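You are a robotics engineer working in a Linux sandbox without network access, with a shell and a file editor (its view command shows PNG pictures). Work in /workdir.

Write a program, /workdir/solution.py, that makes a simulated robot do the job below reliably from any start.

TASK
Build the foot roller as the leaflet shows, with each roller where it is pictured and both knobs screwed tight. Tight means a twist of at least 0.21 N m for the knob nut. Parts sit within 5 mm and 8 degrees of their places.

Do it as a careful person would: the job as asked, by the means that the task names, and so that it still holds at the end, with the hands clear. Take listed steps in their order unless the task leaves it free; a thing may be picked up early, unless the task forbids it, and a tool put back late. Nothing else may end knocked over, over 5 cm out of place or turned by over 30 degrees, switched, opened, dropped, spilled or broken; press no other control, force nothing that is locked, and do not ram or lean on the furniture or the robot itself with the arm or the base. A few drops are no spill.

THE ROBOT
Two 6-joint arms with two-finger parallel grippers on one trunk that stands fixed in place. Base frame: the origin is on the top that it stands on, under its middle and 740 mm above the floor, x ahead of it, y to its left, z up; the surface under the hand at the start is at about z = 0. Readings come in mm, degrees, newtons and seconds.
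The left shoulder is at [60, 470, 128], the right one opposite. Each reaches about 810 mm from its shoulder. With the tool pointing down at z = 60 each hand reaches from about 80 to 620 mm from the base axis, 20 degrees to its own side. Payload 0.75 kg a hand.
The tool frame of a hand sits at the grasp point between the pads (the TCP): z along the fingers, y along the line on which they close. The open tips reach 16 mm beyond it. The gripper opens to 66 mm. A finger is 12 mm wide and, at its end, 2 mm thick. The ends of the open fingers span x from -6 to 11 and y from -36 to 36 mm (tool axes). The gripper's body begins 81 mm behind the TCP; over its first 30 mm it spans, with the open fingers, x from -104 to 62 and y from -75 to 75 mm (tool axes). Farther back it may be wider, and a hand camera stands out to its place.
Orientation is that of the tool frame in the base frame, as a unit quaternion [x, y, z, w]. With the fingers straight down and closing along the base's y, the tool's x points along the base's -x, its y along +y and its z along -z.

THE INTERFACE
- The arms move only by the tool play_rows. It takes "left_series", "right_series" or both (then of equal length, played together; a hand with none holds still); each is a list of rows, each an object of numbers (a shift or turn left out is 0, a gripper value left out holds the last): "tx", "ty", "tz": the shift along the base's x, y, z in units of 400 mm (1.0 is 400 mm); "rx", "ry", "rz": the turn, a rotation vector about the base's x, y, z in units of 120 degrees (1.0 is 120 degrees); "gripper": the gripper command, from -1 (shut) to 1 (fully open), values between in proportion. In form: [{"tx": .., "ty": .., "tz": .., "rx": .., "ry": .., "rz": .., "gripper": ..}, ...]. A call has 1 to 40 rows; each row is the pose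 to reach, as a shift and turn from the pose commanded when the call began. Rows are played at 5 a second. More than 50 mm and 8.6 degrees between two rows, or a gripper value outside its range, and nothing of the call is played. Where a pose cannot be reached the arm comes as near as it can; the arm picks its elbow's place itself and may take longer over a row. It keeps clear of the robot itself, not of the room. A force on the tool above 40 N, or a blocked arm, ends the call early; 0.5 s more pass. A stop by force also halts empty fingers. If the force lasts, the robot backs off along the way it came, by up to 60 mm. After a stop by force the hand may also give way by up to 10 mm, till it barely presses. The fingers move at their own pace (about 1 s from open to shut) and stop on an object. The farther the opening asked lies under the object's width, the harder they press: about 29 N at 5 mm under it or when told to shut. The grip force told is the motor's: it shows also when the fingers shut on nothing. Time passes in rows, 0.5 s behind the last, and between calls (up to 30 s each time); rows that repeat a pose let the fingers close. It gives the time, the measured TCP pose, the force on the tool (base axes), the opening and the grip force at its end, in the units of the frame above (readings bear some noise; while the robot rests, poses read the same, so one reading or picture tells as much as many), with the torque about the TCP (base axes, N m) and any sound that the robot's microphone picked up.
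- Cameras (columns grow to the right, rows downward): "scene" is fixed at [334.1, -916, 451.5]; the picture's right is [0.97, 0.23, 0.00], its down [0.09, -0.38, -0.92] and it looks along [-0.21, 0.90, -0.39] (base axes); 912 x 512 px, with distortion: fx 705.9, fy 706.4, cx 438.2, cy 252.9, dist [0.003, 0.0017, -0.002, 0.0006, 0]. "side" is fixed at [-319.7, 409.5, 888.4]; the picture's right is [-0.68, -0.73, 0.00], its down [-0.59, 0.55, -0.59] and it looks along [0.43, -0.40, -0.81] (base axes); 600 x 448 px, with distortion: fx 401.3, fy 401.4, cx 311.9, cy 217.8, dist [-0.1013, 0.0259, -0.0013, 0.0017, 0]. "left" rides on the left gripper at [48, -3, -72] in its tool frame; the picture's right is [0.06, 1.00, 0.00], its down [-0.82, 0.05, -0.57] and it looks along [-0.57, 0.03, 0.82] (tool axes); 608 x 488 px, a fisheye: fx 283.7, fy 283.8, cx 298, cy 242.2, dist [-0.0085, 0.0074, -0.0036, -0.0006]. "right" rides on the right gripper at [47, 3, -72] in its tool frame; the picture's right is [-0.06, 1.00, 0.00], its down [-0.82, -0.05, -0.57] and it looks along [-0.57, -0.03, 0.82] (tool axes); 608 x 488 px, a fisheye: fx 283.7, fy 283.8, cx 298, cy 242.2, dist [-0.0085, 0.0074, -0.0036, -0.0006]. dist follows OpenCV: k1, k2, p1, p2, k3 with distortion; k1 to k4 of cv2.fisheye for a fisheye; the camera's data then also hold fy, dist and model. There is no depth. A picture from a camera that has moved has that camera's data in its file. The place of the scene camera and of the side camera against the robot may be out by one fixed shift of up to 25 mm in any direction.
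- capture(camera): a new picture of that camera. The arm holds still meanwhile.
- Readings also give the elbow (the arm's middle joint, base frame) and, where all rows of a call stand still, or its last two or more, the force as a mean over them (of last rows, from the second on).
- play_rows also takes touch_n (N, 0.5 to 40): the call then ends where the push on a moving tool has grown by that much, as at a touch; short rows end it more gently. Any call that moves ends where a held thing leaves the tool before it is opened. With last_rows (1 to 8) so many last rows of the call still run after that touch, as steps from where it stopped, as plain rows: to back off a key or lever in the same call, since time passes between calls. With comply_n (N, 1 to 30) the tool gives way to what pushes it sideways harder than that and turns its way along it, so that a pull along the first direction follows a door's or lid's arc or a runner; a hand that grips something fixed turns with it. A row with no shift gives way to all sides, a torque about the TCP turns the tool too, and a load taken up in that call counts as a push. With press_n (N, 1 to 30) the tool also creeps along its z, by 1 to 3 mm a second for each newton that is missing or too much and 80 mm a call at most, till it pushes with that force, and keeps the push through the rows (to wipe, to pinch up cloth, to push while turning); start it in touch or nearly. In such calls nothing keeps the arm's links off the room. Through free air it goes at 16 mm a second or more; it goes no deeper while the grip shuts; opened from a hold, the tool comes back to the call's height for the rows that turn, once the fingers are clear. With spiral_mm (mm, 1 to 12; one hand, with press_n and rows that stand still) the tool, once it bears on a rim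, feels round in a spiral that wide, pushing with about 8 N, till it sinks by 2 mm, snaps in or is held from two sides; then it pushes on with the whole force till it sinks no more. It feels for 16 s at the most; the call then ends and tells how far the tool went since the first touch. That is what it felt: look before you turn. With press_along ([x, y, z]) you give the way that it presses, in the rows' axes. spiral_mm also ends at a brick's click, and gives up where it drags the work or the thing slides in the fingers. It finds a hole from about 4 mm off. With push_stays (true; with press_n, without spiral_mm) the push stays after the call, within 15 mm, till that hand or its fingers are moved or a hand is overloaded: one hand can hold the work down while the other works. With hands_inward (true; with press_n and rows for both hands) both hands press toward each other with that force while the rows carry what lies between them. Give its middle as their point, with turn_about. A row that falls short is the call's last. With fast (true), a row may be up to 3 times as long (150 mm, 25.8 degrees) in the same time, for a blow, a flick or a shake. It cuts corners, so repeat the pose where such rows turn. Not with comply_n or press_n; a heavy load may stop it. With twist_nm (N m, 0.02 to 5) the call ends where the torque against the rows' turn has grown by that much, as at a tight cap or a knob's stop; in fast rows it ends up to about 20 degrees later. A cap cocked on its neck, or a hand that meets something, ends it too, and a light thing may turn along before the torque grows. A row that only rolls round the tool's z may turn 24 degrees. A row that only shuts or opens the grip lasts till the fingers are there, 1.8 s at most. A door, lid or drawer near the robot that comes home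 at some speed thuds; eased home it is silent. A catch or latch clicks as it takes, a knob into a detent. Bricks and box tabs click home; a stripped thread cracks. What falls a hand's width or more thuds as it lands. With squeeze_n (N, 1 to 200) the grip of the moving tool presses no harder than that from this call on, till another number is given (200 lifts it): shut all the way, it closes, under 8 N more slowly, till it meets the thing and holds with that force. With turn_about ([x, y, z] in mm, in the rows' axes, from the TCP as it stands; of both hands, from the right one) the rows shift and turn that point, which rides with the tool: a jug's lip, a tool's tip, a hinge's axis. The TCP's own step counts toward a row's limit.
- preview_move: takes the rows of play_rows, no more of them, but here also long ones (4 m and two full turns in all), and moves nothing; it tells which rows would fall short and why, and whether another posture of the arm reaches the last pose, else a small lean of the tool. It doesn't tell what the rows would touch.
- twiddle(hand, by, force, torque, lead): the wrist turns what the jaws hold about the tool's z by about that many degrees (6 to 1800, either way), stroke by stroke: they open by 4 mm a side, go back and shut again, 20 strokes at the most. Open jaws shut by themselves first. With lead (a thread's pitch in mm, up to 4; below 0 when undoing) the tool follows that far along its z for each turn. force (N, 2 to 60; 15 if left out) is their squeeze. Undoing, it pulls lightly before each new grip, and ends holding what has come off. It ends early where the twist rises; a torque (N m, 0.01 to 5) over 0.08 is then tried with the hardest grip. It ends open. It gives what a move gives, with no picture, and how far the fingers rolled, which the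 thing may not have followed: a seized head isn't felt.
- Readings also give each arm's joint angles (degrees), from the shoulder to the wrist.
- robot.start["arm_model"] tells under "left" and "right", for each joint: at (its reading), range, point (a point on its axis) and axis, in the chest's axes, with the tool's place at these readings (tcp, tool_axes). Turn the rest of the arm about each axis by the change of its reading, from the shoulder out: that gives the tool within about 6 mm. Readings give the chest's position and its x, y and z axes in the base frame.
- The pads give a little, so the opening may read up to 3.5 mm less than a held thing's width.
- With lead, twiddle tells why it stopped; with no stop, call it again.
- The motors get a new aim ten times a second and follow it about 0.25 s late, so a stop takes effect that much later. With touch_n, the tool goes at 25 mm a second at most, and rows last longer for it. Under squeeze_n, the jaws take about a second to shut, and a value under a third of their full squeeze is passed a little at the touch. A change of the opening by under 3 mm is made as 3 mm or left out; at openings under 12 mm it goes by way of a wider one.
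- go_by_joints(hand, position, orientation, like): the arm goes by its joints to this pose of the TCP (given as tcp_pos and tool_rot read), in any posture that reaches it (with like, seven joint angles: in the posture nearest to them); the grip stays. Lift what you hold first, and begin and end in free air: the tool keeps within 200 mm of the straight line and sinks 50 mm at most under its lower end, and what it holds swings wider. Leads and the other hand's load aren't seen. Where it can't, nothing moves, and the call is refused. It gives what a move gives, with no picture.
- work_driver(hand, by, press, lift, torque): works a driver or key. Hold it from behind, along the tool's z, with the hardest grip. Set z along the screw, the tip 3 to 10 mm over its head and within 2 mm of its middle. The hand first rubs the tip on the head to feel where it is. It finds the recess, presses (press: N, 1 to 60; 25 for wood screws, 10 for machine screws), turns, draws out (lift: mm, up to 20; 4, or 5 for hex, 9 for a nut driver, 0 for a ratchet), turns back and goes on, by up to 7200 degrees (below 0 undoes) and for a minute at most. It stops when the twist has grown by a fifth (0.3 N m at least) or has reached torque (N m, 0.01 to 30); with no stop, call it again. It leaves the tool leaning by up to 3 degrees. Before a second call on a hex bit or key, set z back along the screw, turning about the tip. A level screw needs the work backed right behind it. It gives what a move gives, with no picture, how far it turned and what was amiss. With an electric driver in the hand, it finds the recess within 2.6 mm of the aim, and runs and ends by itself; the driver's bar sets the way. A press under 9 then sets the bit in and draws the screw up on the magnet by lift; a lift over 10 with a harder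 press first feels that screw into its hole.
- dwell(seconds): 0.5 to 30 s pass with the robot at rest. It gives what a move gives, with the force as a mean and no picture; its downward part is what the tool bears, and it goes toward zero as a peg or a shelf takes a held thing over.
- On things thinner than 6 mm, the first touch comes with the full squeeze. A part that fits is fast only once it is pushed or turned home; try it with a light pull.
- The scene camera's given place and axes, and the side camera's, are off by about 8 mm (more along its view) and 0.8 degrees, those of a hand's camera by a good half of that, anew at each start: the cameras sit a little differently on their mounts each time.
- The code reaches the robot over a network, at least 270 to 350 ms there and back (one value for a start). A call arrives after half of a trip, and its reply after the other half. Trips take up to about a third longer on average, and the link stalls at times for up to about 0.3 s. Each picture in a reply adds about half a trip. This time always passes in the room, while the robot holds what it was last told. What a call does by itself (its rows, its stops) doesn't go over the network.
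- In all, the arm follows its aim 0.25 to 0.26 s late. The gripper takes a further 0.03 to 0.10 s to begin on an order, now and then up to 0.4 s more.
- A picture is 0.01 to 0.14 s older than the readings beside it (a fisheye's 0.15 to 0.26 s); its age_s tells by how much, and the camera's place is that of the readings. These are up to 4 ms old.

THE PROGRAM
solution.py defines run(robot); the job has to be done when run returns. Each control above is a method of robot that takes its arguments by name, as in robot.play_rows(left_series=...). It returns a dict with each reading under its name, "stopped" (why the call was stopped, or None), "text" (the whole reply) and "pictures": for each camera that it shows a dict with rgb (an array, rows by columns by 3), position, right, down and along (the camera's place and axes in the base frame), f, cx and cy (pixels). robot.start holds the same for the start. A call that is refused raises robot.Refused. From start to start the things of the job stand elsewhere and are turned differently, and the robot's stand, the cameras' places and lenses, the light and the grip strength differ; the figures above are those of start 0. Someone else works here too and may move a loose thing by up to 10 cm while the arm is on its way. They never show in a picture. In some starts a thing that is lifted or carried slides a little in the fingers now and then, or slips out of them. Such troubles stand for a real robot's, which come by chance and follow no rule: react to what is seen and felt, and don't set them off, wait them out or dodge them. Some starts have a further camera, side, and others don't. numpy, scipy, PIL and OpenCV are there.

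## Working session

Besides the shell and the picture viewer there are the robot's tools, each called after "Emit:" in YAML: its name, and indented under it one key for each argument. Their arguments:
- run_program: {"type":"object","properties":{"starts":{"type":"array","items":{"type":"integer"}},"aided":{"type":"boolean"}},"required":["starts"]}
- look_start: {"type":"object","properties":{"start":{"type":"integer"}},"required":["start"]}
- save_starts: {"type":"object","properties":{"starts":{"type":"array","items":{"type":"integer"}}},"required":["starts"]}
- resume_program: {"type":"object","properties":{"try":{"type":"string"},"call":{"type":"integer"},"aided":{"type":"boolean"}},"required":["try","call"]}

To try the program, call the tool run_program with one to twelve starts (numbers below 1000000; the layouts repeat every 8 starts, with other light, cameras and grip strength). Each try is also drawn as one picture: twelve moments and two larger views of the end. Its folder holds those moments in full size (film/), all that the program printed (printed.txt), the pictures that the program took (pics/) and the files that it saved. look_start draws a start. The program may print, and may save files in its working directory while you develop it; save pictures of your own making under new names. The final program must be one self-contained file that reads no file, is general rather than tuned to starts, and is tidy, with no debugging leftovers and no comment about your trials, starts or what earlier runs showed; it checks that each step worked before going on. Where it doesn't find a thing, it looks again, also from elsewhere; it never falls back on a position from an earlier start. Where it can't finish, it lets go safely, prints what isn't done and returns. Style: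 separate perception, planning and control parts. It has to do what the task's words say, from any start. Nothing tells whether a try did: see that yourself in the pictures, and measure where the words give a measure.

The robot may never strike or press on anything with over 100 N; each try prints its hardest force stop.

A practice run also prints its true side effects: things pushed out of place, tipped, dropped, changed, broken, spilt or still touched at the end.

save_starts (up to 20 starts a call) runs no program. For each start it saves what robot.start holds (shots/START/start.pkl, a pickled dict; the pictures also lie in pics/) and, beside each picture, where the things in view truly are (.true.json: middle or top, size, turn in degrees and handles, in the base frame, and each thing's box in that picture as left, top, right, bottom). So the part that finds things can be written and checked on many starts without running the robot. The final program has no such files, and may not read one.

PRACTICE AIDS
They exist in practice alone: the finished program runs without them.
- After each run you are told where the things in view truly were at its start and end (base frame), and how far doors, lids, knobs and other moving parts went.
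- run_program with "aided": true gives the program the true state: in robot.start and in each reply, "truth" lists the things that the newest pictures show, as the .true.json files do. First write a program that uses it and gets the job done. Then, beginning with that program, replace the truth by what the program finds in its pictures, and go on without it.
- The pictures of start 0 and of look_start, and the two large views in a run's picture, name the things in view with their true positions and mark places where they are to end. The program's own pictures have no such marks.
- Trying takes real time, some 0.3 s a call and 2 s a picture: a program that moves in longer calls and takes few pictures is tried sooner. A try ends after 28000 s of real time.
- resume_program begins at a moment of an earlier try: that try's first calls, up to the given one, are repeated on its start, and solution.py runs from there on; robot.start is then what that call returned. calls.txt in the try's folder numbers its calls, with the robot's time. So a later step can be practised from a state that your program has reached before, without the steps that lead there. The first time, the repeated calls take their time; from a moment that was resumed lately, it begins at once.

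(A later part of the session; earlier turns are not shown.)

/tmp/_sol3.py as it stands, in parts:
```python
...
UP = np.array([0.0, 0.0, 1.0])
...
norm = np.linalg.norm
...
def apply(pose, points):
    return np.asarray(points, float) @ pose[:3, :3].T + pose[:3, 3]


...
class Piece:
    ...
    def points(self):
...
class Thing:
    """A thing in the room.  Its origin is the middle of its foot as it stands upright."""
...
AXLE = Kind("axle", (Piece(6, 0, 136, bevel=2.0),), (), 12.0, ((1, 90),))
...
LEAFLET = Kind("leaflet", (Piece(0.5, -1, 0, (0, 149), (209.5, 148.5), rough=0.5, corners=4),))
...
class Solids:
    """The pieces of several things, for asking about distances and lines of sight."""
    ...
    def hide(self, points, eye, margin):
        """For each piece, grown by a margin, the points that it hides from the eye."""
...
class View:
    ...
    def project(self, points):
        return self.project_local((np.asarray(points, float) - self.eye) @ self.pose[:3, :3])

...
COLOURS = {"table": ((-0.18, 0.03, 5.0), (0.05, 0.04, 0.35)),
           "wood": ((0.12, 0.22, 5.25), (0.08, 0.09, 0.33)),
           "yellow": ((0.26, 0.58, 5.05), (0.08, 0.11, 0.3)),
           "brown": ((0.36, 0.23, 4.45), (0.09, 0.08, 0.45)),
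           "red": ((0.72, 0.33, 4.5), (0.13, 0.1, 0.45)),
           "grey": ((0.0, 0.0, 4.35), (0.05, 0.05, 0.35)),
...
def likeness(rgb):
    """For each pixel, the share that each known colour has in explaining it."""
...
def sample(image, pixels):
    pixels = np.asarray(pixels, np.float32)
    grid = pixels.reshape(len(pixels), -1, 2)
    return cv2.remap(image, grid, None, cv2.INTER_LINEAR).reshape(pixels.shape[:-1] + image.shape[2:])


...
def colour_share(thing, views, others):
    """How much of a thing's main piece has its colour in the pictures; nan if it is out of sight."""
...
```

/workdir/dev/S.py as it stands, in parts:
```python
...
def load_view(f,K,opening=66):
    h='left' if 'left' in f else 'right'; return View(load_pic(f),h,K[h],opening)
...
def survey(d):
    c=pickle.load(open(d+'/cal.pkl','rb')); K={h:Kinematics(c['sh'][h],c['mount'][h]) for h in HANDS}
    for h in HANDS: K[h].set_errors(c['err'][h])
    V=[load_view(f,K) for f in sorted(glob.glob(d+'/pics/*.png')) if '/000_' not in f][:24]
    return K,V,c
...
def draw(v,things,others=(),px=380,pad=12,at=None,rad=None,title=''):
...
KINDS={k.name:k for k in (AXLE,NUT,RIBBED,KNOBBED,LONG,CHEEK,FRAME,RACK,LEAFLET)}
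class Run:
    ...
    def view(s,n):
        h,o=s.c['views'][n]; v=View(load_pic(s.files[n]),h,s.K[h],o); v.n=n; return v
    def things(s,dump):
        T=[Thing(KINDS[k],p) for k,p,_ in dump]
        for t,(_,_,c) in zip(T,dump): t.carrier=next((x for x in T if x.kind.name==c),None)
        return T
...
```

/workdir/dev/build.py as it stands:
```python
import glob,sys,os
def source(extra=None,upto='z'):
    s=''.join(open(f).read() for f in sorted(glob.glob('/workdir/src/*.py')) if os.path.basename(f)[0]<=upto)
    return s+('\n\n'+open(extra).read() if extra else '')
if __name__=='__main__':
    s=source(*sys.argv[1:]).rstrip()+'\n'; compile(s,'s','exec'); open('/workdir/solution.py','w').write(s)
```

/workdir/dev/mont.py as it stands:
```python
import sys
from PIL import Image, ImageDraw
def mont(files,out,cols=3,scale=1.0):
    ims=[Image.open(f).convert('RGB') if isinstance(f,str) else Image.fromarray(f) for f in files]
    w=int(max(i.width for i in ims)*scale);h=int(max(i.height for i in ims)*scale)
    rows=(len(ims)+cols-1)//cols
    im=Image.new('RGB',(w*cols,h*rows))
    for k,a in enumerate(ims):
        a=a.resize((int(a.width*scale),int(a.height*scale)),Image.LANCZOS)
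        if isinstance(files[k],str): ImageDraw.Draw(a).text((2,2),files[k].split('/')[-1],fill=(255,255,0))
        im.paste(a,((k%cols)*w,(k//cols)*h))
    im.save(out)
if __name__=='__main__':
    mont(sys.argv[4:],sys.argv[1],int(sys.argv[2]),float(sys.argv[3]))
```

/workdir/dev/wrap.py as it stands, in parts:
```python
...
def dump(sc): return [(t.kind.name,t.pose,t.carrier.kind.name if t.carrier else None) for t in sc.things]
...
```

Emit:
run_program:
  starts: [0,1,3,5]
  aided: true

```text
start 0: the program crashed; ended at 551 s after 243 calls; force stops 0; side effects: none; picture: runs/013_start0/film.png
truly, at the start (base frame, mm): roller frame middle [173.0, -23.0, 82.0], turned -96.0 degrees; axle middle [246.0, 236.0, 73.0], turned -93.0 degrees; axle middle [243.0, 190.0, 73.0], turned -93.0 degrees; axle middle [241.0, 144.0, 73.0], turned -93.0 degrees; ribbed roller middle [10.0, 141.0, 14.0], turned -88.0 degrees; knobbed roller middle [-3.0, -111.0, 14.0], turned -110.0 degrees; knobbed roller middle [82.0, -229.0, 14.0], turned -119.0 degrees; ribbed roller middle [102.0, 240.0, 14.0], turned -54.0 degrees; ribbed roller middle [170.0, 184.0, 14.0], turned -79.0 degrees; knobbed roller middle [92.0, -164.0, 14.0], turned -81.0 degrees; knobbed roller middle [166.0, -262.0, 14.0], turned -77.0 degrees; ribbed roller middle [164.0, 285.0, 14.0], turned -89.0 degrees; long roller middle [43.0, 339.0, 27.0], turned -101.0 degrees; long roller middle [114.0, -348.0, 27.0], turned -71.0 degrees; top cheek middle [232.0, -293.0, 10.0], turned -92.0 degrees; knob nut middle [85.0, 124.0, 13.0], turned -99.0 degrees
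truly, at the end (base frame, mm): roller frame middle [173.0, -22.0, 82.0], turned -96.0 degrees; axle middle [187.0, 29.0, 73.0], turned -22.0 degrees; axle middle [182.0, -23.0, 73.0], turned -2.0 degrees; axle middle [177.0, -75.0, 73.0], turned -7.0 degrees; ribbed roller middle [10.0, 141.0, 14.0], turned -88.0 degrees; knobbed roller middle [-3.0, -111.0, 14.0], turned -110.0 degrees; knobbed roller middle [82.0, -229.0, 14.0], turned -119.0 degrees; ribbed roller middle [102.0, 240.0, 14.0], turned -54.0 degrees; ribbed roller middle [170.0, 184.0, 14.0], turned -79.0 degrees; knobbed roller middle [187.0, 28.0, 61.0], turned -105.0 degrees; knobbed roller middle [177.0, -75.0, 34.0], turned -22.0 degrees; ribbed roller middle [187.0, 29.0, 34.0], turned -125.0 degrees; long roller middle [43.0, 339.0, 27.0], turned -101.0 degrees; long roller middle [183.0, -22.0, 47.0], turned 141.0 degrees; top cheek middle [232.0, -293.0, 10.0], turned -92.0 degrees; knob nut middle [85.0, 124.0, 13.0], turned -99.0 degrees
Traceback (most recent call last):
  File "solution.py", line 1869, in run
    try: _run(Proxy(robot)); say('END',sum(p.done for p in G['B'].places),'cpu',round(time.process_time()))
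         ~~~~^^^^^^^^^^^^^^
  File "solution.py", line 1803, in run
    Builder(robot).build()
    ~~~~~~~~~~~~~~~~~~~~^^
  File "solution.py", line 1791, in build
    self.fill(place)
    ~~~~~~~~~^^^^^^^
  File "solution.py", line 1831, in g
    r=f(s,*a,**k)
  File "solution.py", line 1772, in fill
    self.pick(grasp)
    ~~~~~~~~~^^^^^^^
  File "solution.py", line 1831, in g
    r=f(s,*a,**k)
  File "solution.py", line 1610, in pick
    arm.move(grasp.entry @ raised(thing.pose @ inv(grip), over), rest=2)
    ~~~~~~~~^^^^^^^^^^^^^^^^^^^^^^^^^^^^^^^^^^^^^^^^^^^^^^^^^^^^^^^^^^^^
  File "solution.py", line 1831, in g
    r=f(s,*a,**k)
  File "solution.py", line 1443, in move
    self.follow(path, **options)
    ~~~~~~~~~~~^^^^^^^^^^^^^^^^^
  File "solution.py", line 1417, in follow
    self.play(aims[k:k + 40])
    ~~~~~~~~~^^^^^^^^^^^^^^^^
  File "solution.py", line 1831, in g
    r=f(s,*a,**k)
  File "solution.py", line 1395, in play
    self.take_readings(self.robot.play_rows(**{self.hand + "_series": rows}, **options))
                       ~~~~~~~~~~~~~~~~~~~~^^^^^^^^^^^^^^^^^^^^^^^^^^^^^^^^^^^^^^^^^^^^
  File "solution.py", line 1815, in g
    G['n']+=1; x=f(**a); G['t']=x.get('time_s',G['t']); G['truth']=x.get('truth') or G['truth']
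                 ~^^^^^
Refused: row 4 steps farther than a row can; nothing moved

start 1: the program crashed; ended at 518 s after 233 calls; force stops 0; side effects: none; picture: runs/013_start1/film.png
truly, at the start (base frame, mm): roller frame middle [189.0, 16.0, 82.0], turned -87.0 degrees; axle middle [237.0, 339.0, 73.0], turned -98.0 degrees; axle middle [231.0, 294.0, 73.0], turned -98.0 degrees; axle middle [225.0, 248.0, 73.0], turned -98.0 degrees; ribbed roller middle [78.0, 128.0, 14.0], turned -73.0 degrees; knobbed roller middle [-2.0, -149.0, 14.0], turned -118.0 degrees; knobbed roller middle [35.0, -233.0, 14.0], turned -58.0 degrees; ribbed roller middle [-8.0, 230.0, 14.0], turned -88.0 degrees; ribbed roller middle [262.0, 82.0, 14.0], turned -77.0 degrees; knobbed roller middle [94.0, -118.0, 14.0], turned -103.0 degrees; knobbed roller middle [145.0, -241.0, 14.0], turned -78.0 degrees; ribbed roller middle [75.0, 195.0, 14.0], turned -129.0 degrees; long roller middle [140.0, 319.0, 27.0], turned -57.0 degrees; long roller middle [169.0, -348.0, 27.0], turned -63.0 degrees; top cheek middle [273.0, -295.0, 10.0], turned -109.0 degrees; knob nut middle [113.0, -35.0, 13.0], turned -118.0 degrees
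truly, at the end (base frame, mm): roller frame middle [189.0, 16.0, 82.0], turned -87.0 degrees; axle middle [198.0, 17.0, 73.0], turned -51.0 degrees; axle middle [195.0, 69.0, 73.0], turned -20.0 degrees; axle middle [201.0, -35.0, 73.0], turned -5.0 degrees; ribbed roller middle [78.0, 128.0, 14.0], turned -73.0 degrees; knobbed roller middle [-2.0, -149.0, 14.0], turned -118.0 degrees; knobbed roller middle [35.0, -233.0, 14.0], turned -58.0 degrees; ribbed roller middle [-8.0, 230.0, 14.0], turned -88.0 degrees; ribbed roller middle [262.0, 82.0, 14.0], turned -77.0 degrees; knobbed roller middle [200.0, -36.0, 34.0], turned -98.0 degrees; knobbed roller middle [145.0, -241.0, 14.0], turned -78.0 degrees; ribbed roller middle [195.0, 68.0, 34.0], turned -140.0 degrees; long roller middle [197.0, 16.0, 47.0], turned -72.0 degrees; long roller middle [169.0, -348.0, 27.0], turned -63.0 degrees; top cheek middle [273.0, -295.0, 10.0], turned -109.0 degrees; knob nut middle [113.0, -35.0, 13.0], turned -118.0 degrees
Traceback (most recent call last):
  File "solution.py", line 1869, in run
    try: _run(Proxy(robot)); say('END',sum(p.done for p in G['B'].places),'cpu',round(time.process_time()))
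         ~~~~^^^^^^^^^^^^^^
  File "solution.py", line 1803, in run
    Builder(robot).build()
    ~~~~~~~~~~~~~~~~~~~~^^
  File "solution.py", line 1791, in build
    self.fill(place)
    ~~~~~~~~~^^^^^^^
  File "solution.py", line 1831, in g
    r=f(s,*a,**k)
  File "solution.py", line 1772, in fill
    self.pick(grasp)
    ~~~~~~~~~^^^^^^^
  File "solution.py", line 1831, in g
    r=f(s,*a,**k)
  File "solution.py", line 1610, in pick
    arm.move(grasp.entry @ raised(thing.pose @ inv(grip), over), rest=2)
    ~~~~~~~~^^^^^^^^^^^^^^^^^^^^^^^^^^^^^^^^^^^^^^^^^^^^^^^^^^^^^^^^^^^^
  File "solution.py", line 1831, in g
    r=f(s,*a,**k)
  File "solution.py", line 1443, in move
    self.follow(path, **options)
    ~~~~~~~~~~~^^^^^^^^^^^^^^^^^
  File "solution.py", line 1417, in follow
    self.play(aims[k:k + 40])
    ~~~~~~~~~^^^^^^^^^^^^^^^^
  File "solution.py", line 1831, in g
    r=f(s,*a,**k)
  File "solution.py", line 1395, in play
    self.take_readings(self.robot.play_rows(**{self.hand + "_series": rows}, **options))
                       ~~~~~~~~~~~~~~~~~~~~^^^^^^^^^^^^^^^^^^^^^^^^^^^^^^^^^^^^^^^^^^^^
  File "solution.py", line 1815, in g
    G['n']+=1; x=f(**a); G['t']=x.get('time_s',G['t']); G['truth']=x.get('truth') or G['truth']
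                 ~^^^^^
Refused: row 4 steps farther than a row can; nothing moved

start 3: the program ran to its end; ended at 1162 s after 462 calls; force stops 0; side effects: none; picture: runs/013_start3/film.png
truly, at the start (base frame, mm): roller frame middle [158.0, 7.0, 82.0], turned -111.0 degrees; axle middle [365.0, 258.0, 73.0], turned -120.0 degrees; axle middle [342.0, 218.0, 73.0], turned -120.0 degrees; axle middle [319.0, 178.0, 73.0], turned -120.0 degrees; ribbed roller middle [58.0, 176.0, 14.0], turned -101.0 degrees; knobbed roller middle [26.0, -177.0, 14.0], turned -77.0 degrees; knobbed roller middle [104.0, -277.0, 14.0], turned -89.0 degrees; ribbed roller middle [84.0, 286.0, 14.0], turned -92.0 degrees; ribbed roller middle [232.0, 171.0, 14.0], turned -84.0 degrees; knobbed roller middle [93.0, -185.0, 14.0], turned -115.0 degrees; knobbed roller middle [166.0, -213.0, 14.0], turned -90.0 degrees; ribbed roller middle [146.0, 269.0, 14.0], turned -122.0 degrees; long roller middle [221.0, 367.0, 27.0], turned -57.0 degrees; long roller middle [71.0, -347.0, 27.0], turned -86.0 degrees; top cheek middle [263.0, -290.0, 10.0], turned -97.0 degrees; knob nut middle [52.0, 96.0, 13.0], turned -72.0 degrees
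truly, at the end (base frame, mm): roller frame middle [119.0, 22.0, 82.0], turned -133.0 degrees; axle middle [89.0, -21.0, 73.0], turned -100.0 degrees; axle middle [125.0, 16.0, 73.0], turned -103.0 degrees; axle middle [161.0, 54.0, 73.0], turned -100.0 degrees; ribbed roller middle [160.0, 54.0, 88.0], turned -143.0 degrees; knobbed roller middle [160.0, 54.0, 115.0], turned -134.0 degrees; knobbed roller middle [89.0, -21.0, 34.0], turned -99.0 degrees; ribbed roller middle [89.0, -21.0, 115.0], turned 111.0 degrees; ribbed roller middle [89.0, -21.0, 61.0], turned -175.0 degrees; knobbed roller middle [89.0, -21.0, 88.0], turned -143.0 degrees; knobbed roller middle [160.0, 54.0, 61.0], turned -93.0 degrees; ribbed roller middle [160.0, 54.0, 34.0], turned 151.0 degrees; long roller middle [125.0, 17.0, 47.0], turned -150.0 degrees; long roller middle [125.0, 17.0, 101.0], turned 38.0 degrees; top cheek middle [118.0, 23.0, 141.0], turned -134.0 degrees; knob nut middle [181.0, 97.0, 163.0], turned -15.0 degrees

start 5: the program ran to its end; ended at 933 s after 446 calls; force stops 0; side effects: none; picture: runs/013_start5/film.png
truly, at the start (base frame, mm): roller frame middle [170.0, -9.0, 82.0], turned 100.0 degrees; axle middle [-20.0, -223.0, 73.0], turned 78.0 degrees; axle middle [-11.0, -178.0, 73.0], turned 78.0 degrees; axle middle [-1.0, -133.0, 73.0], turned 78.0 degrees; ribbed roller middle [252.0, -128.0, 14.0], turned 68.0 degrees; knobbed roller middle [235.0, 187.0, 14.0], turned 76.0 degrees; knobbed roller middle [331.0, 193.0, 14.0], turned 122.0 degrees; ribbed roller middle [204.0, -226.0, 14.0], turned 104.0 degrees; ribbed roller middle [69.0, -107.0, 14.0], turned 71.0 degrees; knobbed roller middle [152.0, 159.0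, 14.0], turned 90.0 degrees; knobbed roller middle [139.0, 232.0, 14.0], turned 114.0 degrees; ribbed roller middle [81.0, -271.0, 14.0], turned 94.0 degrees; long roller middle [261.0, -329.0, 27.0], turned 60.0 degrees; long roller middle [236.0, 313.0, 27.0], turned 62.0 degrees; top cheek middle [-2.0, 230.0, 10.0], turned 75.0 degrees; knob nut middle [282.0, -63.0, 13.0], turned 129.0 degrees
truly, at the end (base frame, mm): roller frame middle [170.0, -9.0, 82.0], turned 100.0 degrees; axle middle [152.0, 41.0, 73.0], turned 134.0 degrees; axle middle [161.0, -11.0, 73.0], turned 135.0 degrees; axle middle [170.0, -62.0, 73.0], turned 44.0 degrees; ribbed roller middle [152.0, 40.0, 61.0], turned 63.0 degrees; knobbed roller middle [170.0, -62.0, 61.0], turned 72.0 degrees; knobbed roller middle [151.0, 42.0, 88.0], turned 88.0 degrees; ribbed roller middle [204.0, -226.0, 14.0], turned 104.0 degrees; ribbed roller middle [169.0, -62.0, 88.0], turned 109.0 degrees; knobbed roller middle [152.0, 41.0, 34.0], turned 69.0 degrees; knobbed roller middle [169.0, -62.0, 115.0], turned 108.0 degrees; ribbed roller middle [170.0, -62.0, 34.0], turned 85.0 degrees; long roller middle [161.0, -11.0, 47.0], turned 144.0 degrees; long roller middle [160.0, -10.0, 101.0], turned 27.0 degrees; top cheek middle [-2.0, 230.0, 10.0], turned 75.0 degrees; knob nut middle [282.0, -63.0, 13.0], turned 129.0 degrees
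the ribbed roller is not where it was
the ribbed roller is not where it was
the ribbed roller is not where it was
the ribbed roller is not where it was
the ribbed roller is not where it was
```

```bash
cd /workdir/runs; awk '/FILL top cheek/{f=1} f' 013_start3/out.txt | cut -c1-420; for s in 0 1 3 5; do echo == $s; grep -E "TROUBLE|FAIL|LOSE|PUSH|play_rows|stock" 013_start$s/out.txt | cut -c1-220 | head -40; done
```

```text
#401 853s FILL top cheek
#401 853s  pick top cheek right [ 267.5 -286.7   21.1  -96.7  170.0] cost 3.4
#405 866s    track top cheek ok 0.85/146 [ 267.1 -287.3    1.3  -96.7    0.0] d [-0.4 -0.6  0.2] err[4.1 2.7 1.3] ttilt 0 tyaw -97
#407 870s    track top cheek ok 0.77/177 [ 266.7 -287.5    0.6  -96.6    0.0] d [-0.4 -0.2 -0.7] err[3.7 2.5 0.6] ttilt 0 tyaw -97
#407 870s    settle True 0 [-0.8 -0.8 -0.2] [0.1 0.1 0.2] F [-0.0  0.4  1.5]
#409 874s    settle True 1 [-0.1 -0.6 -0.3] [-0.2 -0.4 -0.2] F [-0.3  1.0  1.3]
#410 875s    grip 47.2
#413 882s    track_held top cheek ok 0.66/154 [ 264.0 -290.2  182.2  -96.7    0.7] d [-0.6  0.7  0.1] err[4.1 2.8 0.2] ttilt 0 tyaw -97
#415 887s    track_held top cheek ok 0.66/154 [ 249.4   11.1  197.2 -108.8    0.2] d [0.1 0.1 0.0] err[2.3 3.2 0.2] ttilt 1 tyaw -109
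#415 887s    track frame ok 0.65/21 [ 160.4   11.3   -0.5 -110.2    0.0] d [0.8 2.1 0.0] err[ 3.4  4.3 -1.0] ttilt 0 tyaw -110
#420 896s    settle True 3 [-0.4  0.5  0.9] [ 0.2  0.2 -0.1] F [-0.7 -3.8 -2.2]
#421 896s    track_held top cheek ok 0.62/154 [ 160.7   10.7  168.5 -110.1    0.3] d [-0.0 -0.0 -0.0] err[2.7 1.7 0.5] ttilt 1 tyaw -110
#422 900s    move miss [-0.5 -0.4  1.4 -0.0  0.1 -0.2] F [0.2 1.0 0.4] foot [159.9  10.9 150.9] 
#423 902s    move miss [ 0.2  0.1  2.3 -0.1 -0.1 -0.1] F [-1.0 -1.9  2.2] foot [160.6  11.4 132.8] 
#424 902s    track_held top cheek ok 0.67/142 [ 160.6   11.2  132.4 -110.2    0.7] d [-0.0  0.0  0.1] err[2.6 2.3 0.4] ttilt 1 tyaw -110
#429 909s    track frame FAIL 0.65/14 [ 160.4   11.3   -0.5 -110.2    0.0] d [0.0 0.0 0.0] err[ 2.4  3.3 -1.0] ttilt 0 tyaw -110
#429 909s    relocate frame FAIL 0.34/27 [ 160.4   11.3   -0.5 -110.2    0.0] d [0.0 0.0 0.0] err[ 2.4  3.3 -1.0] ttilt 0 tyaw -110
#429 909s FILL left knob nut
#429 909s  pick knob nut left [ 54.4  97.0  21.5   9.4 180.0] cost 4.5
#433 927s    track knob nut ok 0.68/38 [ 53.8  96.6   0.5 -23.9   0.0] d [-0.6 -0.4 -0.0] err[1.8 0.6 0.2] ttilt 0 tyaw -72
#435 931s    track knob nut ok 0.68/85 [ 53.9  96.7   0.4 -25.7   0.0] d [ 0.1  0.1 -0.1] err[1.9 0.7 0.1] ttilt 0 tyaw -72
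#436 932s    settle True 1 [-0.4 -0.3  0.3] [ 0.0 -0.2  0.1] F [ 0.2 -0.8  0.9]
#438 936s    settle True 1 [ 0.5 -0.3  0.1] [ 0.2  0.3 -0.1] F [ 0.9 -0.4  2.0]
#439 938s    grip 30.2
#442 944s    track_held knob nut ok 0.75/65 [ 51.8  97.4 184.2 -26.2   0.4] d [ 0.5 -0.4  1.1] err[2.8 0.4 0.9] ttilt 0 tyaw -72
#444 952s    track_held knob nut ok 0.64/66 [198.6  83.4 177.6  85.1   0.4] d [ 0.1 -0.2 -0.4] err[ 3.7  2.4 -0.7] ttilt 0 tyaw 39
#444 952s    track frame ok 0.62/28 [ 160.2   11.5   -0.8 -110.6    0.0] d [-0.2  0.2 -0.2] err[ 2.2  3.5 -1.3] ttilt 0 tyaw -110
#449 959s    settle True 3 [-0.2 -0.0  0.7] [-0.2  0.5  0.1] F [ 0.4 -2.0 -0.2]
#450 959s    track_held knob nut ok 0.74/66 [188.7 104.8 168.9  84.3   0.5] d [-0.2  0.2  0.3] err[3.6 1.8 0.6] ttilt 1 tyaw 38
#451 963s    move miss [ 0.0  0.0  0.9 -0.0  0.0 -0.2] F [ 0.0 -0.3  9.0] foot [188.6 104.2 157.2] 
#453 1032s     twiddle fingers rolled: 1060.0|strokes: 7
#453 1032s     tw {'hand': 'left', 'by': 1800, 'force': 15, 'torque': 0.35, 'lead': 1.0} [0.02, 0.01, 0.01] [0.4, 0.6, -1.1] [187.6, 105.2, 167.9] 47.5
#455 1098s     twiddle fingers rolled: 900.0|strokes: 6
#455 1098s     tw {'hand': 'left', 'by': 1800, 'force': 15, 'torque': 0.35, 'lead': 1.0} [0.02, 0.03, 0.0] [0.2, -1.3, 0.3] [191.5, 107.0, 169.8] 44.0
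#457 1137s     twiddle fingers rolled: 230.0|strokes: 4|stopped: the twist at the wrist rose to the torque asked for
#457 1137s     tw {'hand': 'left', 'by': 1800, 'force': 15, 'torque': 0.35, 'lead': 1.0} [0.0, 0.0, 0.0] [-0.6, 0.8, 1.4] [197.4, 106.4, 169.0] 45.2
#459 1159s     twiddle fingers rolled: 77.0|strokes: 2|stopped: the grip shut on nothing
#459 1159s     tw {'hand': 'left', 'by': 1800, 'force': 15, 'torque': 0.35, 'lead': 1.0} [0.0, 0.0, 0.02] [0.1, 0.0, 1.0] [202.6, 102.5, 170.7] 0.0
#461 1162s     twiddle fingers rolled: 0.0|strokes: 0|stopped: the jaws are shut, and hold nothing
#461 1162s     tw {'hand': 'left', 'by': 1800, 'force': 15, 'torque': 0.35, 'lead': 1.0} [-0.05, -0.02, 0.02] [-0.6, -0.1, -0.1] [202.6, 102.7, 170.5] 0.0
== 0
#56 141s   stock 19 missing []
#84 213s    track rack FAIL 0.58/92 [242.4 188.6  -1.3  86.1   0.0] d [0.0 0.0 0.0] 
    self.take_readings(self.robot.play_rows(**{self.hand + "_series": rows}, **options))
== 1
#56 145s   stock 19 missing []
    self.take_readings(self.robot.play_rows(**{self.hand + "_series": rows}, **options))
== 3
#56 139s   stock 19 missing []
#429 909s    track frame FAIL 0.65/14 [ 160.4   11.3   -0.5 -110.2    0.0] d [0.0 0.0 0.0] err[ 2.4  3.3 -1.0] ttilt 0 tyaw -110
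#429 909s    relocate frame FAIL 0.34/27 [ 160.4   11.3   -0.5 -110.2    0.0] d [0.0 0.0 0.0] err[ 2.4  3.3 -1.0] ttilt 0 tyaw -110
== 5
#56 138s   stock 19 missing []
#86 209s    track ribbed roller FAIL 0.58/62 [  70.1 -104.8    1.1    0.0    0.0] d [0.0 0.0 0.0] err[1.1 2.2 0.6] ttilt 0 tyaw 71
#86 209s   LOSE ribbed roller [  70.1 -104.8    1.1    0.0    0.0]
#86 209s   stock [] missing ['ribbed roller']
#115 262s   stock [] missing ['ribbed roller']
#149 324s    track ribbed roller FAIL 0.59/58 [ 205.0 -223.0    1.4    0.0    0.0] d [0.0 0.0 0.0] err[1.0 3.0 0.9] ttilt 0 tyaw 104
#149 324s   LOSE ribbed roller [ 205.0 -223.0    1.4    0.0    0.0]
#149 324s   stock [('ribbed roller', array([  70.1, -105.2,    0.8,    0.0,    0.0]), 'err[1.1 1.8 0.3] ttilt 0 tyaw 71')] missing ['ribbed roller']
#174 372s   stock [('ribbed roller', array([ 204.8, -222.9,    0.6,    0.0,    0.0]), 'err[0.8 3.1 0.1] ttilt 0 tyaw 104')] missing []
#202 432s    track knobbed roller FAIL 0.48/66 [139.8 234.1   1.0   0.0   0.0] d [0.0 0.0 0.0] err[0.8 2.1 0.5] ttilt 0 tyaw 114
#202 432s   LOSE knobbed roller [139.8 234.1   1.0   0.0   0.0]
#202 432s   stock [] missing ['knobbed roller']
#226 477s   stock [] missing ['knobbed roller']
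#252 531s    track ribbed roller FAIL 0.62/72 [ 204.8 -222.9    0.6    0.0    0.0] d [0.0 0.0 0.0] err[0.8 3.1 0.1] ttilt 0 tyaw 104
#252 531s   LOSE ribbed roller [ 204.8 -222.9    0.6    0.0    0.0]
#252 531s   stock [] missing ['ribbed roller', 'knobbed roller']
#252 531s TROUBLE the ribbed roller is not where it was
#255 537s   stock [] missing ['ribbed roller', 'knobbed roller']
#282 585s   stock [('ribbed roller', array([ 205.7, -222.9,    0.5,    0.0,    0.0]), 'err[ 1.7  3.1 -0.0] ttilt 0 tyaw 104')] missing ['knobbed roller']
#308 635s   stock [('knobbed roller', array([139.3, 233.5,   0.0,   0.0,   0.0]), 'err[ 0.3  1.5 -0.5] ttilt 0 tyaw 114')] missing []
#386 784s    track ribbed roller FAIL 0.59/71 [ 205.7 -222.9    0.5    0.0    0.0] d [0.0 0.0 0.0] err[ 1.7  3.1 -0.0] ttilt 0 tyaw 104
#386 784s   LOSE ribbed roller [ 205.7 -222.9    0.5    0.0    0.0]
#386 784s   stock [] missing ['ribbed roller']
#386 784s TROUBLE the ribbed roller is not where it was
#395 804s   stock [('ribbed roller', array([ 205.0, -223.2,    1.3,    0.0,    0.0]), 'err[1.0 2.8 0.8] ttilt 0 tyaw 104')] missing []
#398 810s    track ribbed roller FAIL 0.59/70 [ 205.0 -223.2    1.3    0.0    0.0] d [0.0 0.0 0.0] err[1.0 2.8 0.8] ttilt 0 tyaw 104
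#398 810s   LOSE ribbed roller [ 205.0 -223.2    1.3    0.0    0.0]
#398 810s   stock [] missing ['ribbed roller']
#398 810s TROUBLE the ribbed roller is not where it was
#407 831s   stock [('ribbed roller', array([ 204.9, -223.0,    1.1,    0.0,    0.0]), 'err[0.9 3.0 0.6] ttilt 0 tyaw 104')] missing []
#410 836s    track ribbed roller FAIL 0.63/71 [ 204.9 -223.0    1.1    0.0    0.0] d [0.0 0.0 0.0] err[0.9 3.0 0.6] ttilt 0 tyaw 104
#410 836s   LOSE ribbed roller [ 204.9 -223.0    1.1    0.0    0.0]
#410 836s   stock [] missing ['ribbed roller']
#410 836s TROUBLE the ribbed roller is not where it was
#419 857s   stock [] missing ['ribbed roller']
#443 926s   stock [('ribbed roller', array([ 205.1, -223.1,    1.5,    0.0,    0.0]), 'err[1.1 2.9 1.0] ttilt 0 tyaw 104')] missing []
#446 933s    track ribbed roller FAIL 0.60/71 [ 205.1 -223.1    1.5    0.0    0.0] d [0.0 0.0 0.0] err[1.1 2.9 1.0] ttilt 0 tyaw 104
#446 933s   LOSE ribbed roller [ 205.1 -223.1    1.5    0.0    0.0]
#446 933s   stock [] missing ['ribbed roller']
#446 933s TROUBLE the ribbed roller is not where it was
```

View /workdir/runs/013_start3/film.png

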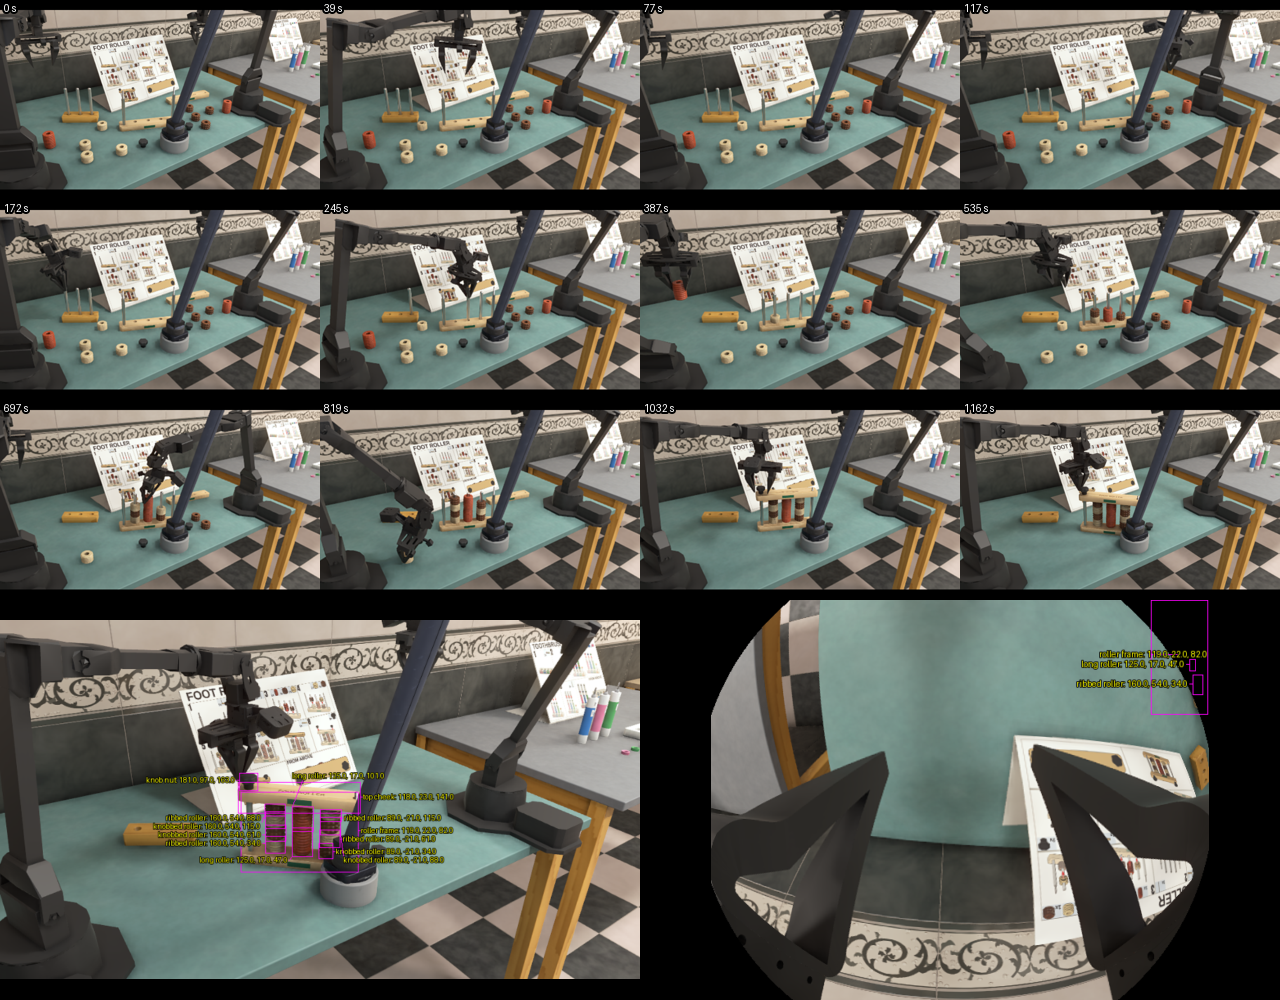

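```bash
cd /workdir/dev; python3 - <<'E'
from S import *
r=Run('013_start5')
ims=[]
for f in r.fits:
    if f['tag']=='track' and f['n'] in (86,149,202) and not f['ok']:
        v=r.view(f['n']); t=Thing(KINDS[f['kind']],f['pose']); T=[x for x in r.things(f['scene']) if norm(x.foot-t.foot)>3]
        piece=t.kind.pieces[0]; m=piece.points.mean(0); px=sample(v.rgb,v.project(apply(t.pose,m+(piece.points-m)*.7)))
        L=np.log(px+8.); print(f['n'],colour_share(t,[v],T),np.median(px,0),np.median(L[:,0]-L[:,1]),np.median(L[:,1]-L[:,2]),np.median(L[:,1]),{k:round(float(x.mean()),2) for k,x in likeness(px).items()})
        ims+=[v.rgb[:,60:548],draw(v,[t],T,px=488,title=str(f['n']))]
cv2.imwrite('/tmp/m.png',np.hstack([np.vstack(ims[i:i+2]) for i in (0,2,4)])[...,::-1])
E
```

```text
86 0.27542657 [254. 250. 239.] 0.015384918839479234 0.04899020418010158 5.552959584921617 {'table': 0.01, 'wood': 0.28, 'yellow': 0.1, 'brown': 0.04, 'red': 0.01, 'grey': 0.01, 'steel': 0.56, 'green': 0.01}
149 0.2502683 [233.  227.5 216. ] 0.029229638314937745 0.052074708541614445 5.461708659584884 {'table': 0.0, 'wood': 0.25, 'yellow': 0.08, 'brown': 0.06, 'red': 0.01, 'grey': 0.01, 'steel': 0.56, 'green': 0.01}
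202 0.2064457 [190. 154. 137.] 0.20067069546215155 0.10712694519792265 5.087596335232384 {'table': 0.0, 'wood': 0.73, 'yellow': 0.01, 'brown': 0.21, 'red': 0.01, 'grey': 0.01, 'steel': 0.02, 'green': 0.01}
```

View /tmp/m.png

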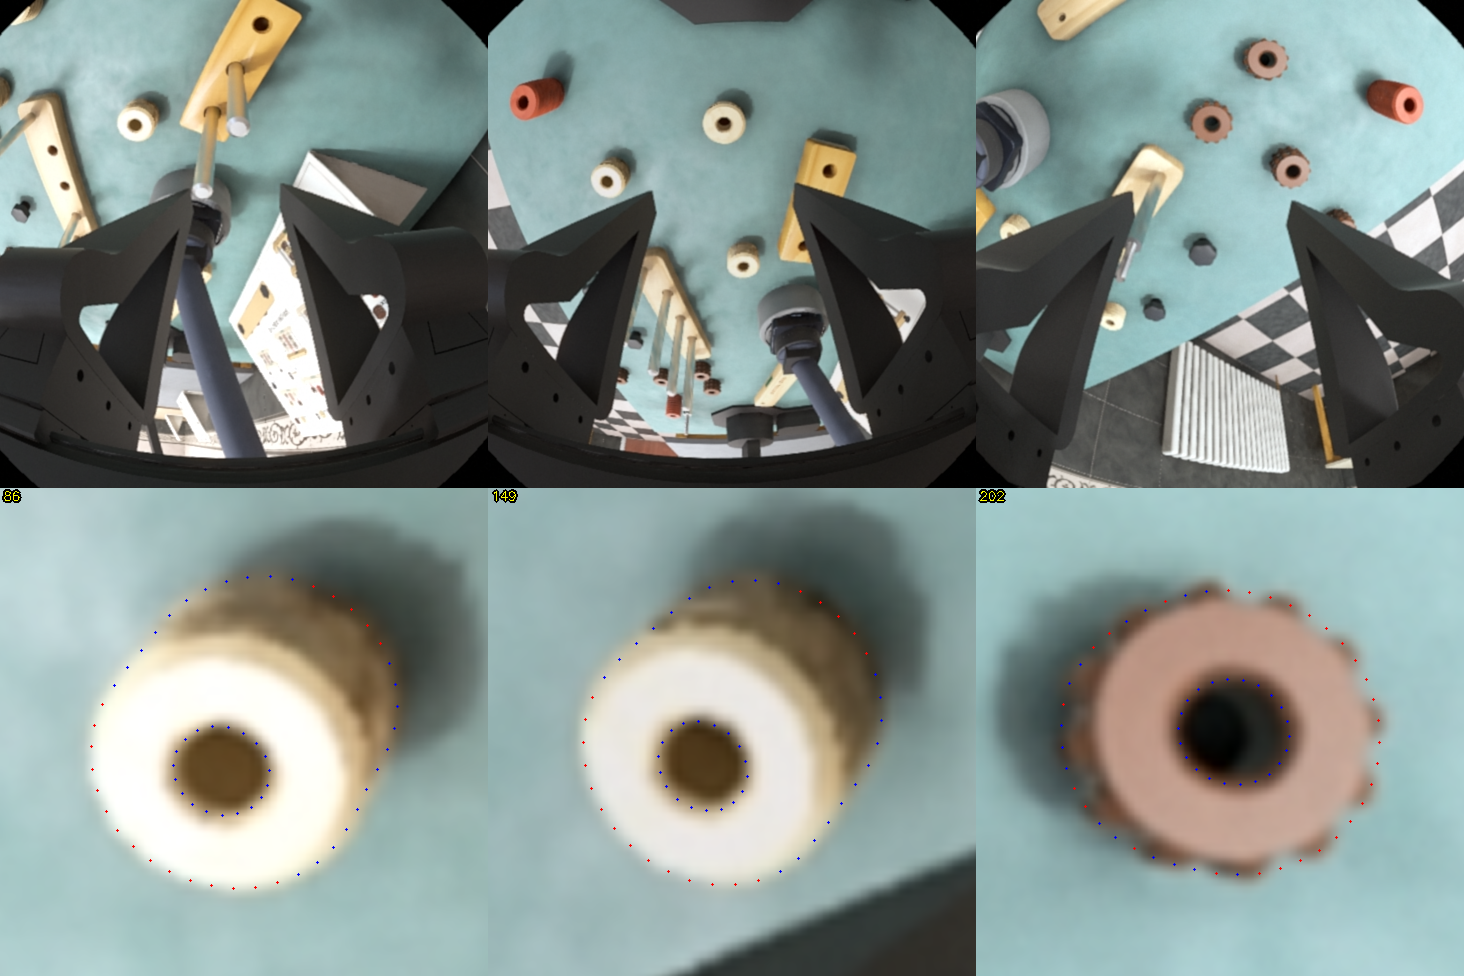

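```bash
cd /workdir/dev; sed -i 's/K={h:Kinematics(c\[.sh.\]\[h\],c\[.mount.\]\[h\]) for h in HANDS}/K={h:Kinematics(c["sh"][h]) for h in HANDS}\n    for h in HANDS: K[h].mount=c["mount"][h]; K[h].camera_bias=c.get("bias",{}).get(h,np.zeros(3))/' S.py
cat > colours.py <<'E'
from S import *
from collections import defaultdict
def collect(dirs):
    D=defaultdict(list)
    for d in dirs:
        r=Run(d); T0=r.things(r.c['states'][min(r.c['states'])]['things'])
        fs=sorted([f for f in glob.glob(r.d+'/pics/*.png') if '/000_' not in f],key=lambda f:int(os.path.basename(f).split('_')[0]))
        pairs=[(load_view(f,r.K),T0) for f in fs[:24]]+[(r.view(f['n']),r.things(f['scene'])) for f in r.fits if f['tag']=='track' and f['n'] in r.files and r.c['views'][f['n']][1]>50]
        for v,T in pairs:
            for t in T:
                if t.carrier or t.kind in(AXLE,LEAFLET) or norm(t.foot-v.eye)>520: continue
                p=t.kind.pieces[0]; m=p.points.mean(0); P=apply(t.pose,m+(p.points-m)*.7); u=v.project(P)
                ok=(sample(v.free,u)>0)&~Solids([o for o in T if o is not t]).hide(P,v.eye,2).any(0)
                if ok.sum()>len(P)/2: D[p.colour].append(sample(v.rgb,u)[ok])
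            P=np.c_[np.random.uniform((60,-330),(300,330),(300,2)),np.zeros(300)]; u=v.project(P)
            ok=(sample(v.free,u)>0)&~Solids(T).hide(P+UP,v.eye,4).any(0)&(norm(P-v.eye,axis=1)<500); D['table'].append(sample(v.rgb,u)[ok])
    return D
if __name__=='__main__':
    D=collect(sys.argv[1:]); pickle.dump(dict(D),open('/tmp/col.pkl','wb'))
    rows=[]
    for name,L in D.items():
        L=np.log(np.concatenate(L)+8.); a,b,c=L[:,0]-L[:,1],L[:,1]-L[:,2],L[:,1]; col=[]
        for (y,yr,j) in ((b,(-.2,.9),1),(c,(3.2,5.7),2)):
            H=np.histogram2d(y,a,(240,240),(yr,(-.4,1.1)))[0][::-1]; im=cv2.applyColorMap((np.log1p(H)/np.log1p(H.max())*255).astype(np.uint8),cv2.COLORMAP_INFERNO)
            for n,(m,s) in COLOURS.items(): cv2.ellipse(im,(int((m[0]+.4)/1.5*240),int(240-(m[j]-yr[0])/(yr[1]-yr[0])*240)),(int(s[0]/1.5*240),int(s[j]/(yr[1]-yr[0])*240)),0,0,360,(0,255,0) if n==name else (150,150,150))
            cv2.putText(im,name,(5,15),0,.5,(255,255,255)); col.append(im)
        rows.append(np.vstack(col))
    cv2.imwrite('/tmp/m.png',np.hstack(rows))
E
python3 colours.py 013_start0 013_start1 013_start3 013_start5
```

```text
(no output)
```

View /tmp/m.png

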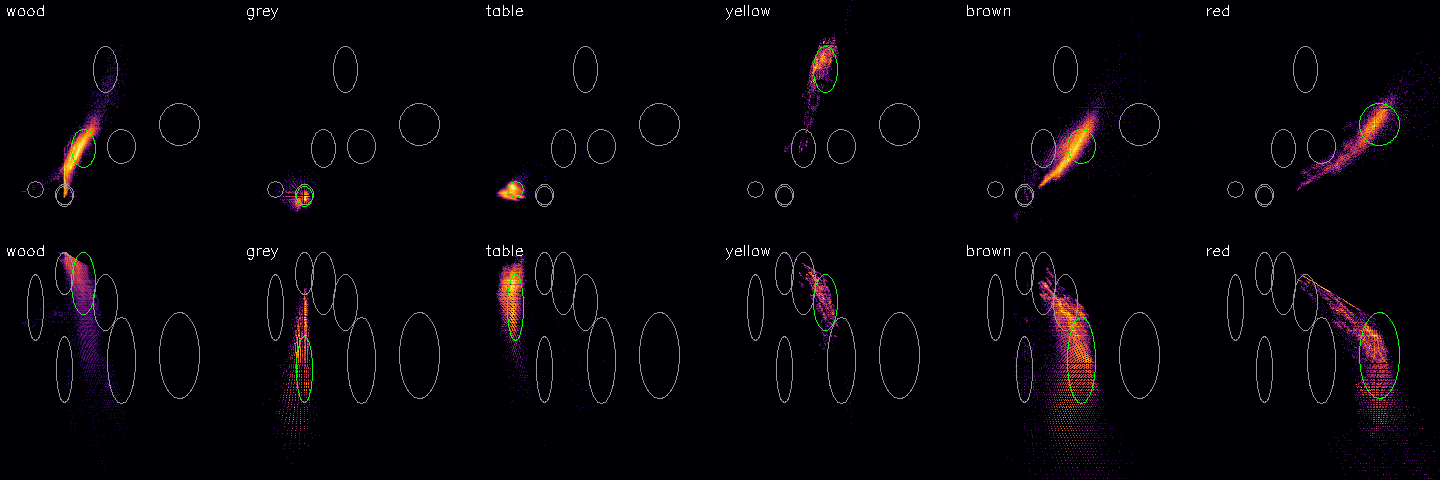

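```bash
cd /workdir/dev; python3 - <<'E'
from S import *
D=pickle.load(open('/tmp/col.pkl','rb'))
for name,L in D.items():
    L=np.log(np.concatenate(L)+8.); F=np.c_[L[:,0]-L[:,1],L[:,1]-L[:,2],L[:,1]]
    print(name,len(F))
    for lo,hi in ((0,3.9),(3.9,4.3),(4.3,4.6),(4.6,4.9),(4.9,5.15),(5.15,5.35),(5.35,5.48),(5.48,6)):
        m=(F[:,2]>=lo)&(F[:,2]<hi)
        if m.sum()>60: print('   ',lo,round(m.mean(),2),np.median(F[m,:2],0),(np.percentile(F[m,:2],90,axis=0)-np.percentile(F[m,:2],10,axis=0))/2.56)
E
```

```text
wood 39836
    0 0.0 [0.25 0.47] [0.12 0.22]
    3.9 0.01 [0.26 0.44] [0.07 0.12]
    4.3 0.03 [0.17 0.32] [0.05 0.06]
    4.6 0.06 [0.14 0.28] [0.04 0.06]
    4.9 0.1 [0.13 0.26] [0.04 0.04]
    5.15 0.23 [0.1  0.23] [0.04 0.04]
    5.35 0.31 [0.07 0.18] [0.03 0.05]
    5.48 0.26 [0.02 0.13] [0.02 0.06]
grey 4043
    0 0.07 [-0.06  0.03] [0.05 0.03]
    3.9 0.19 [-0.03  0.  ] [0.05 0.03]
    4.3 0.29 [-0.03 -0.02] [0.03 0.02]
    4.6 0.32 [-0.01 -0.02] [0.02 0.02]
    4.9 0.13 [ 0.01 -0.01] [0.01 0.01]
table 15716
    4.3 0.01 [-0.17  0.05] [0.03 0.02]
    4.6 0.12 [-0.2   0.04] [0.02 0.02]
    4.9 0.33 [-0.2   0.03] [0.03 0.01]
    5.15 0.45 [-0.2   0.01] [0.03 0.02]
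    5.35 0.08 [-0.18  0.  ] [0.04 0.02]
    5.48 0.0 [-0.14  0.02] [0.02 0.01]
yellow 4069
    4.6 0.1 [0.29 0.65] [0.03 0.05]
    4.9 0.39 [0.25 0.63] [0.03 0.05]
    5.15 0.42 [0.2  0.59] [0.03 0.09]
    5.35 0.07 [0.16 0.5 ] [0.02 0.1 ]
brown 28437
    0 0.1 [0.3  0.25] [0.11 0.08]
    3.9 0.16 [0.31 0.25] [0.08 0.07]
    4.3 0.22 [0.34 0.25] [0.06 0.06]
    4.6 0.26 [0.31 0.21] [0.06 0.06]
    4.9 0.22 [0.24 0.15] [0.07 0.06]
    5.15 0.04 [0.14 0.08] [0.03 0.02]
red 9448
    0 0.09 [0.75 0.37] [0.15 0.1 ]
    3.9 0.2 [0.71 0.35] [0.07 0.06]
    4.3 0.22 [0.7  0.34] [0.05 0.06]
    4.6 0.31 [0.64 0.29] [0.07 0.07]
    4.9 0.13 [0.48 0.17] [0.06 0.05]
    5.15 0.06 [0.33 0.12] [0.06 0.04]
```

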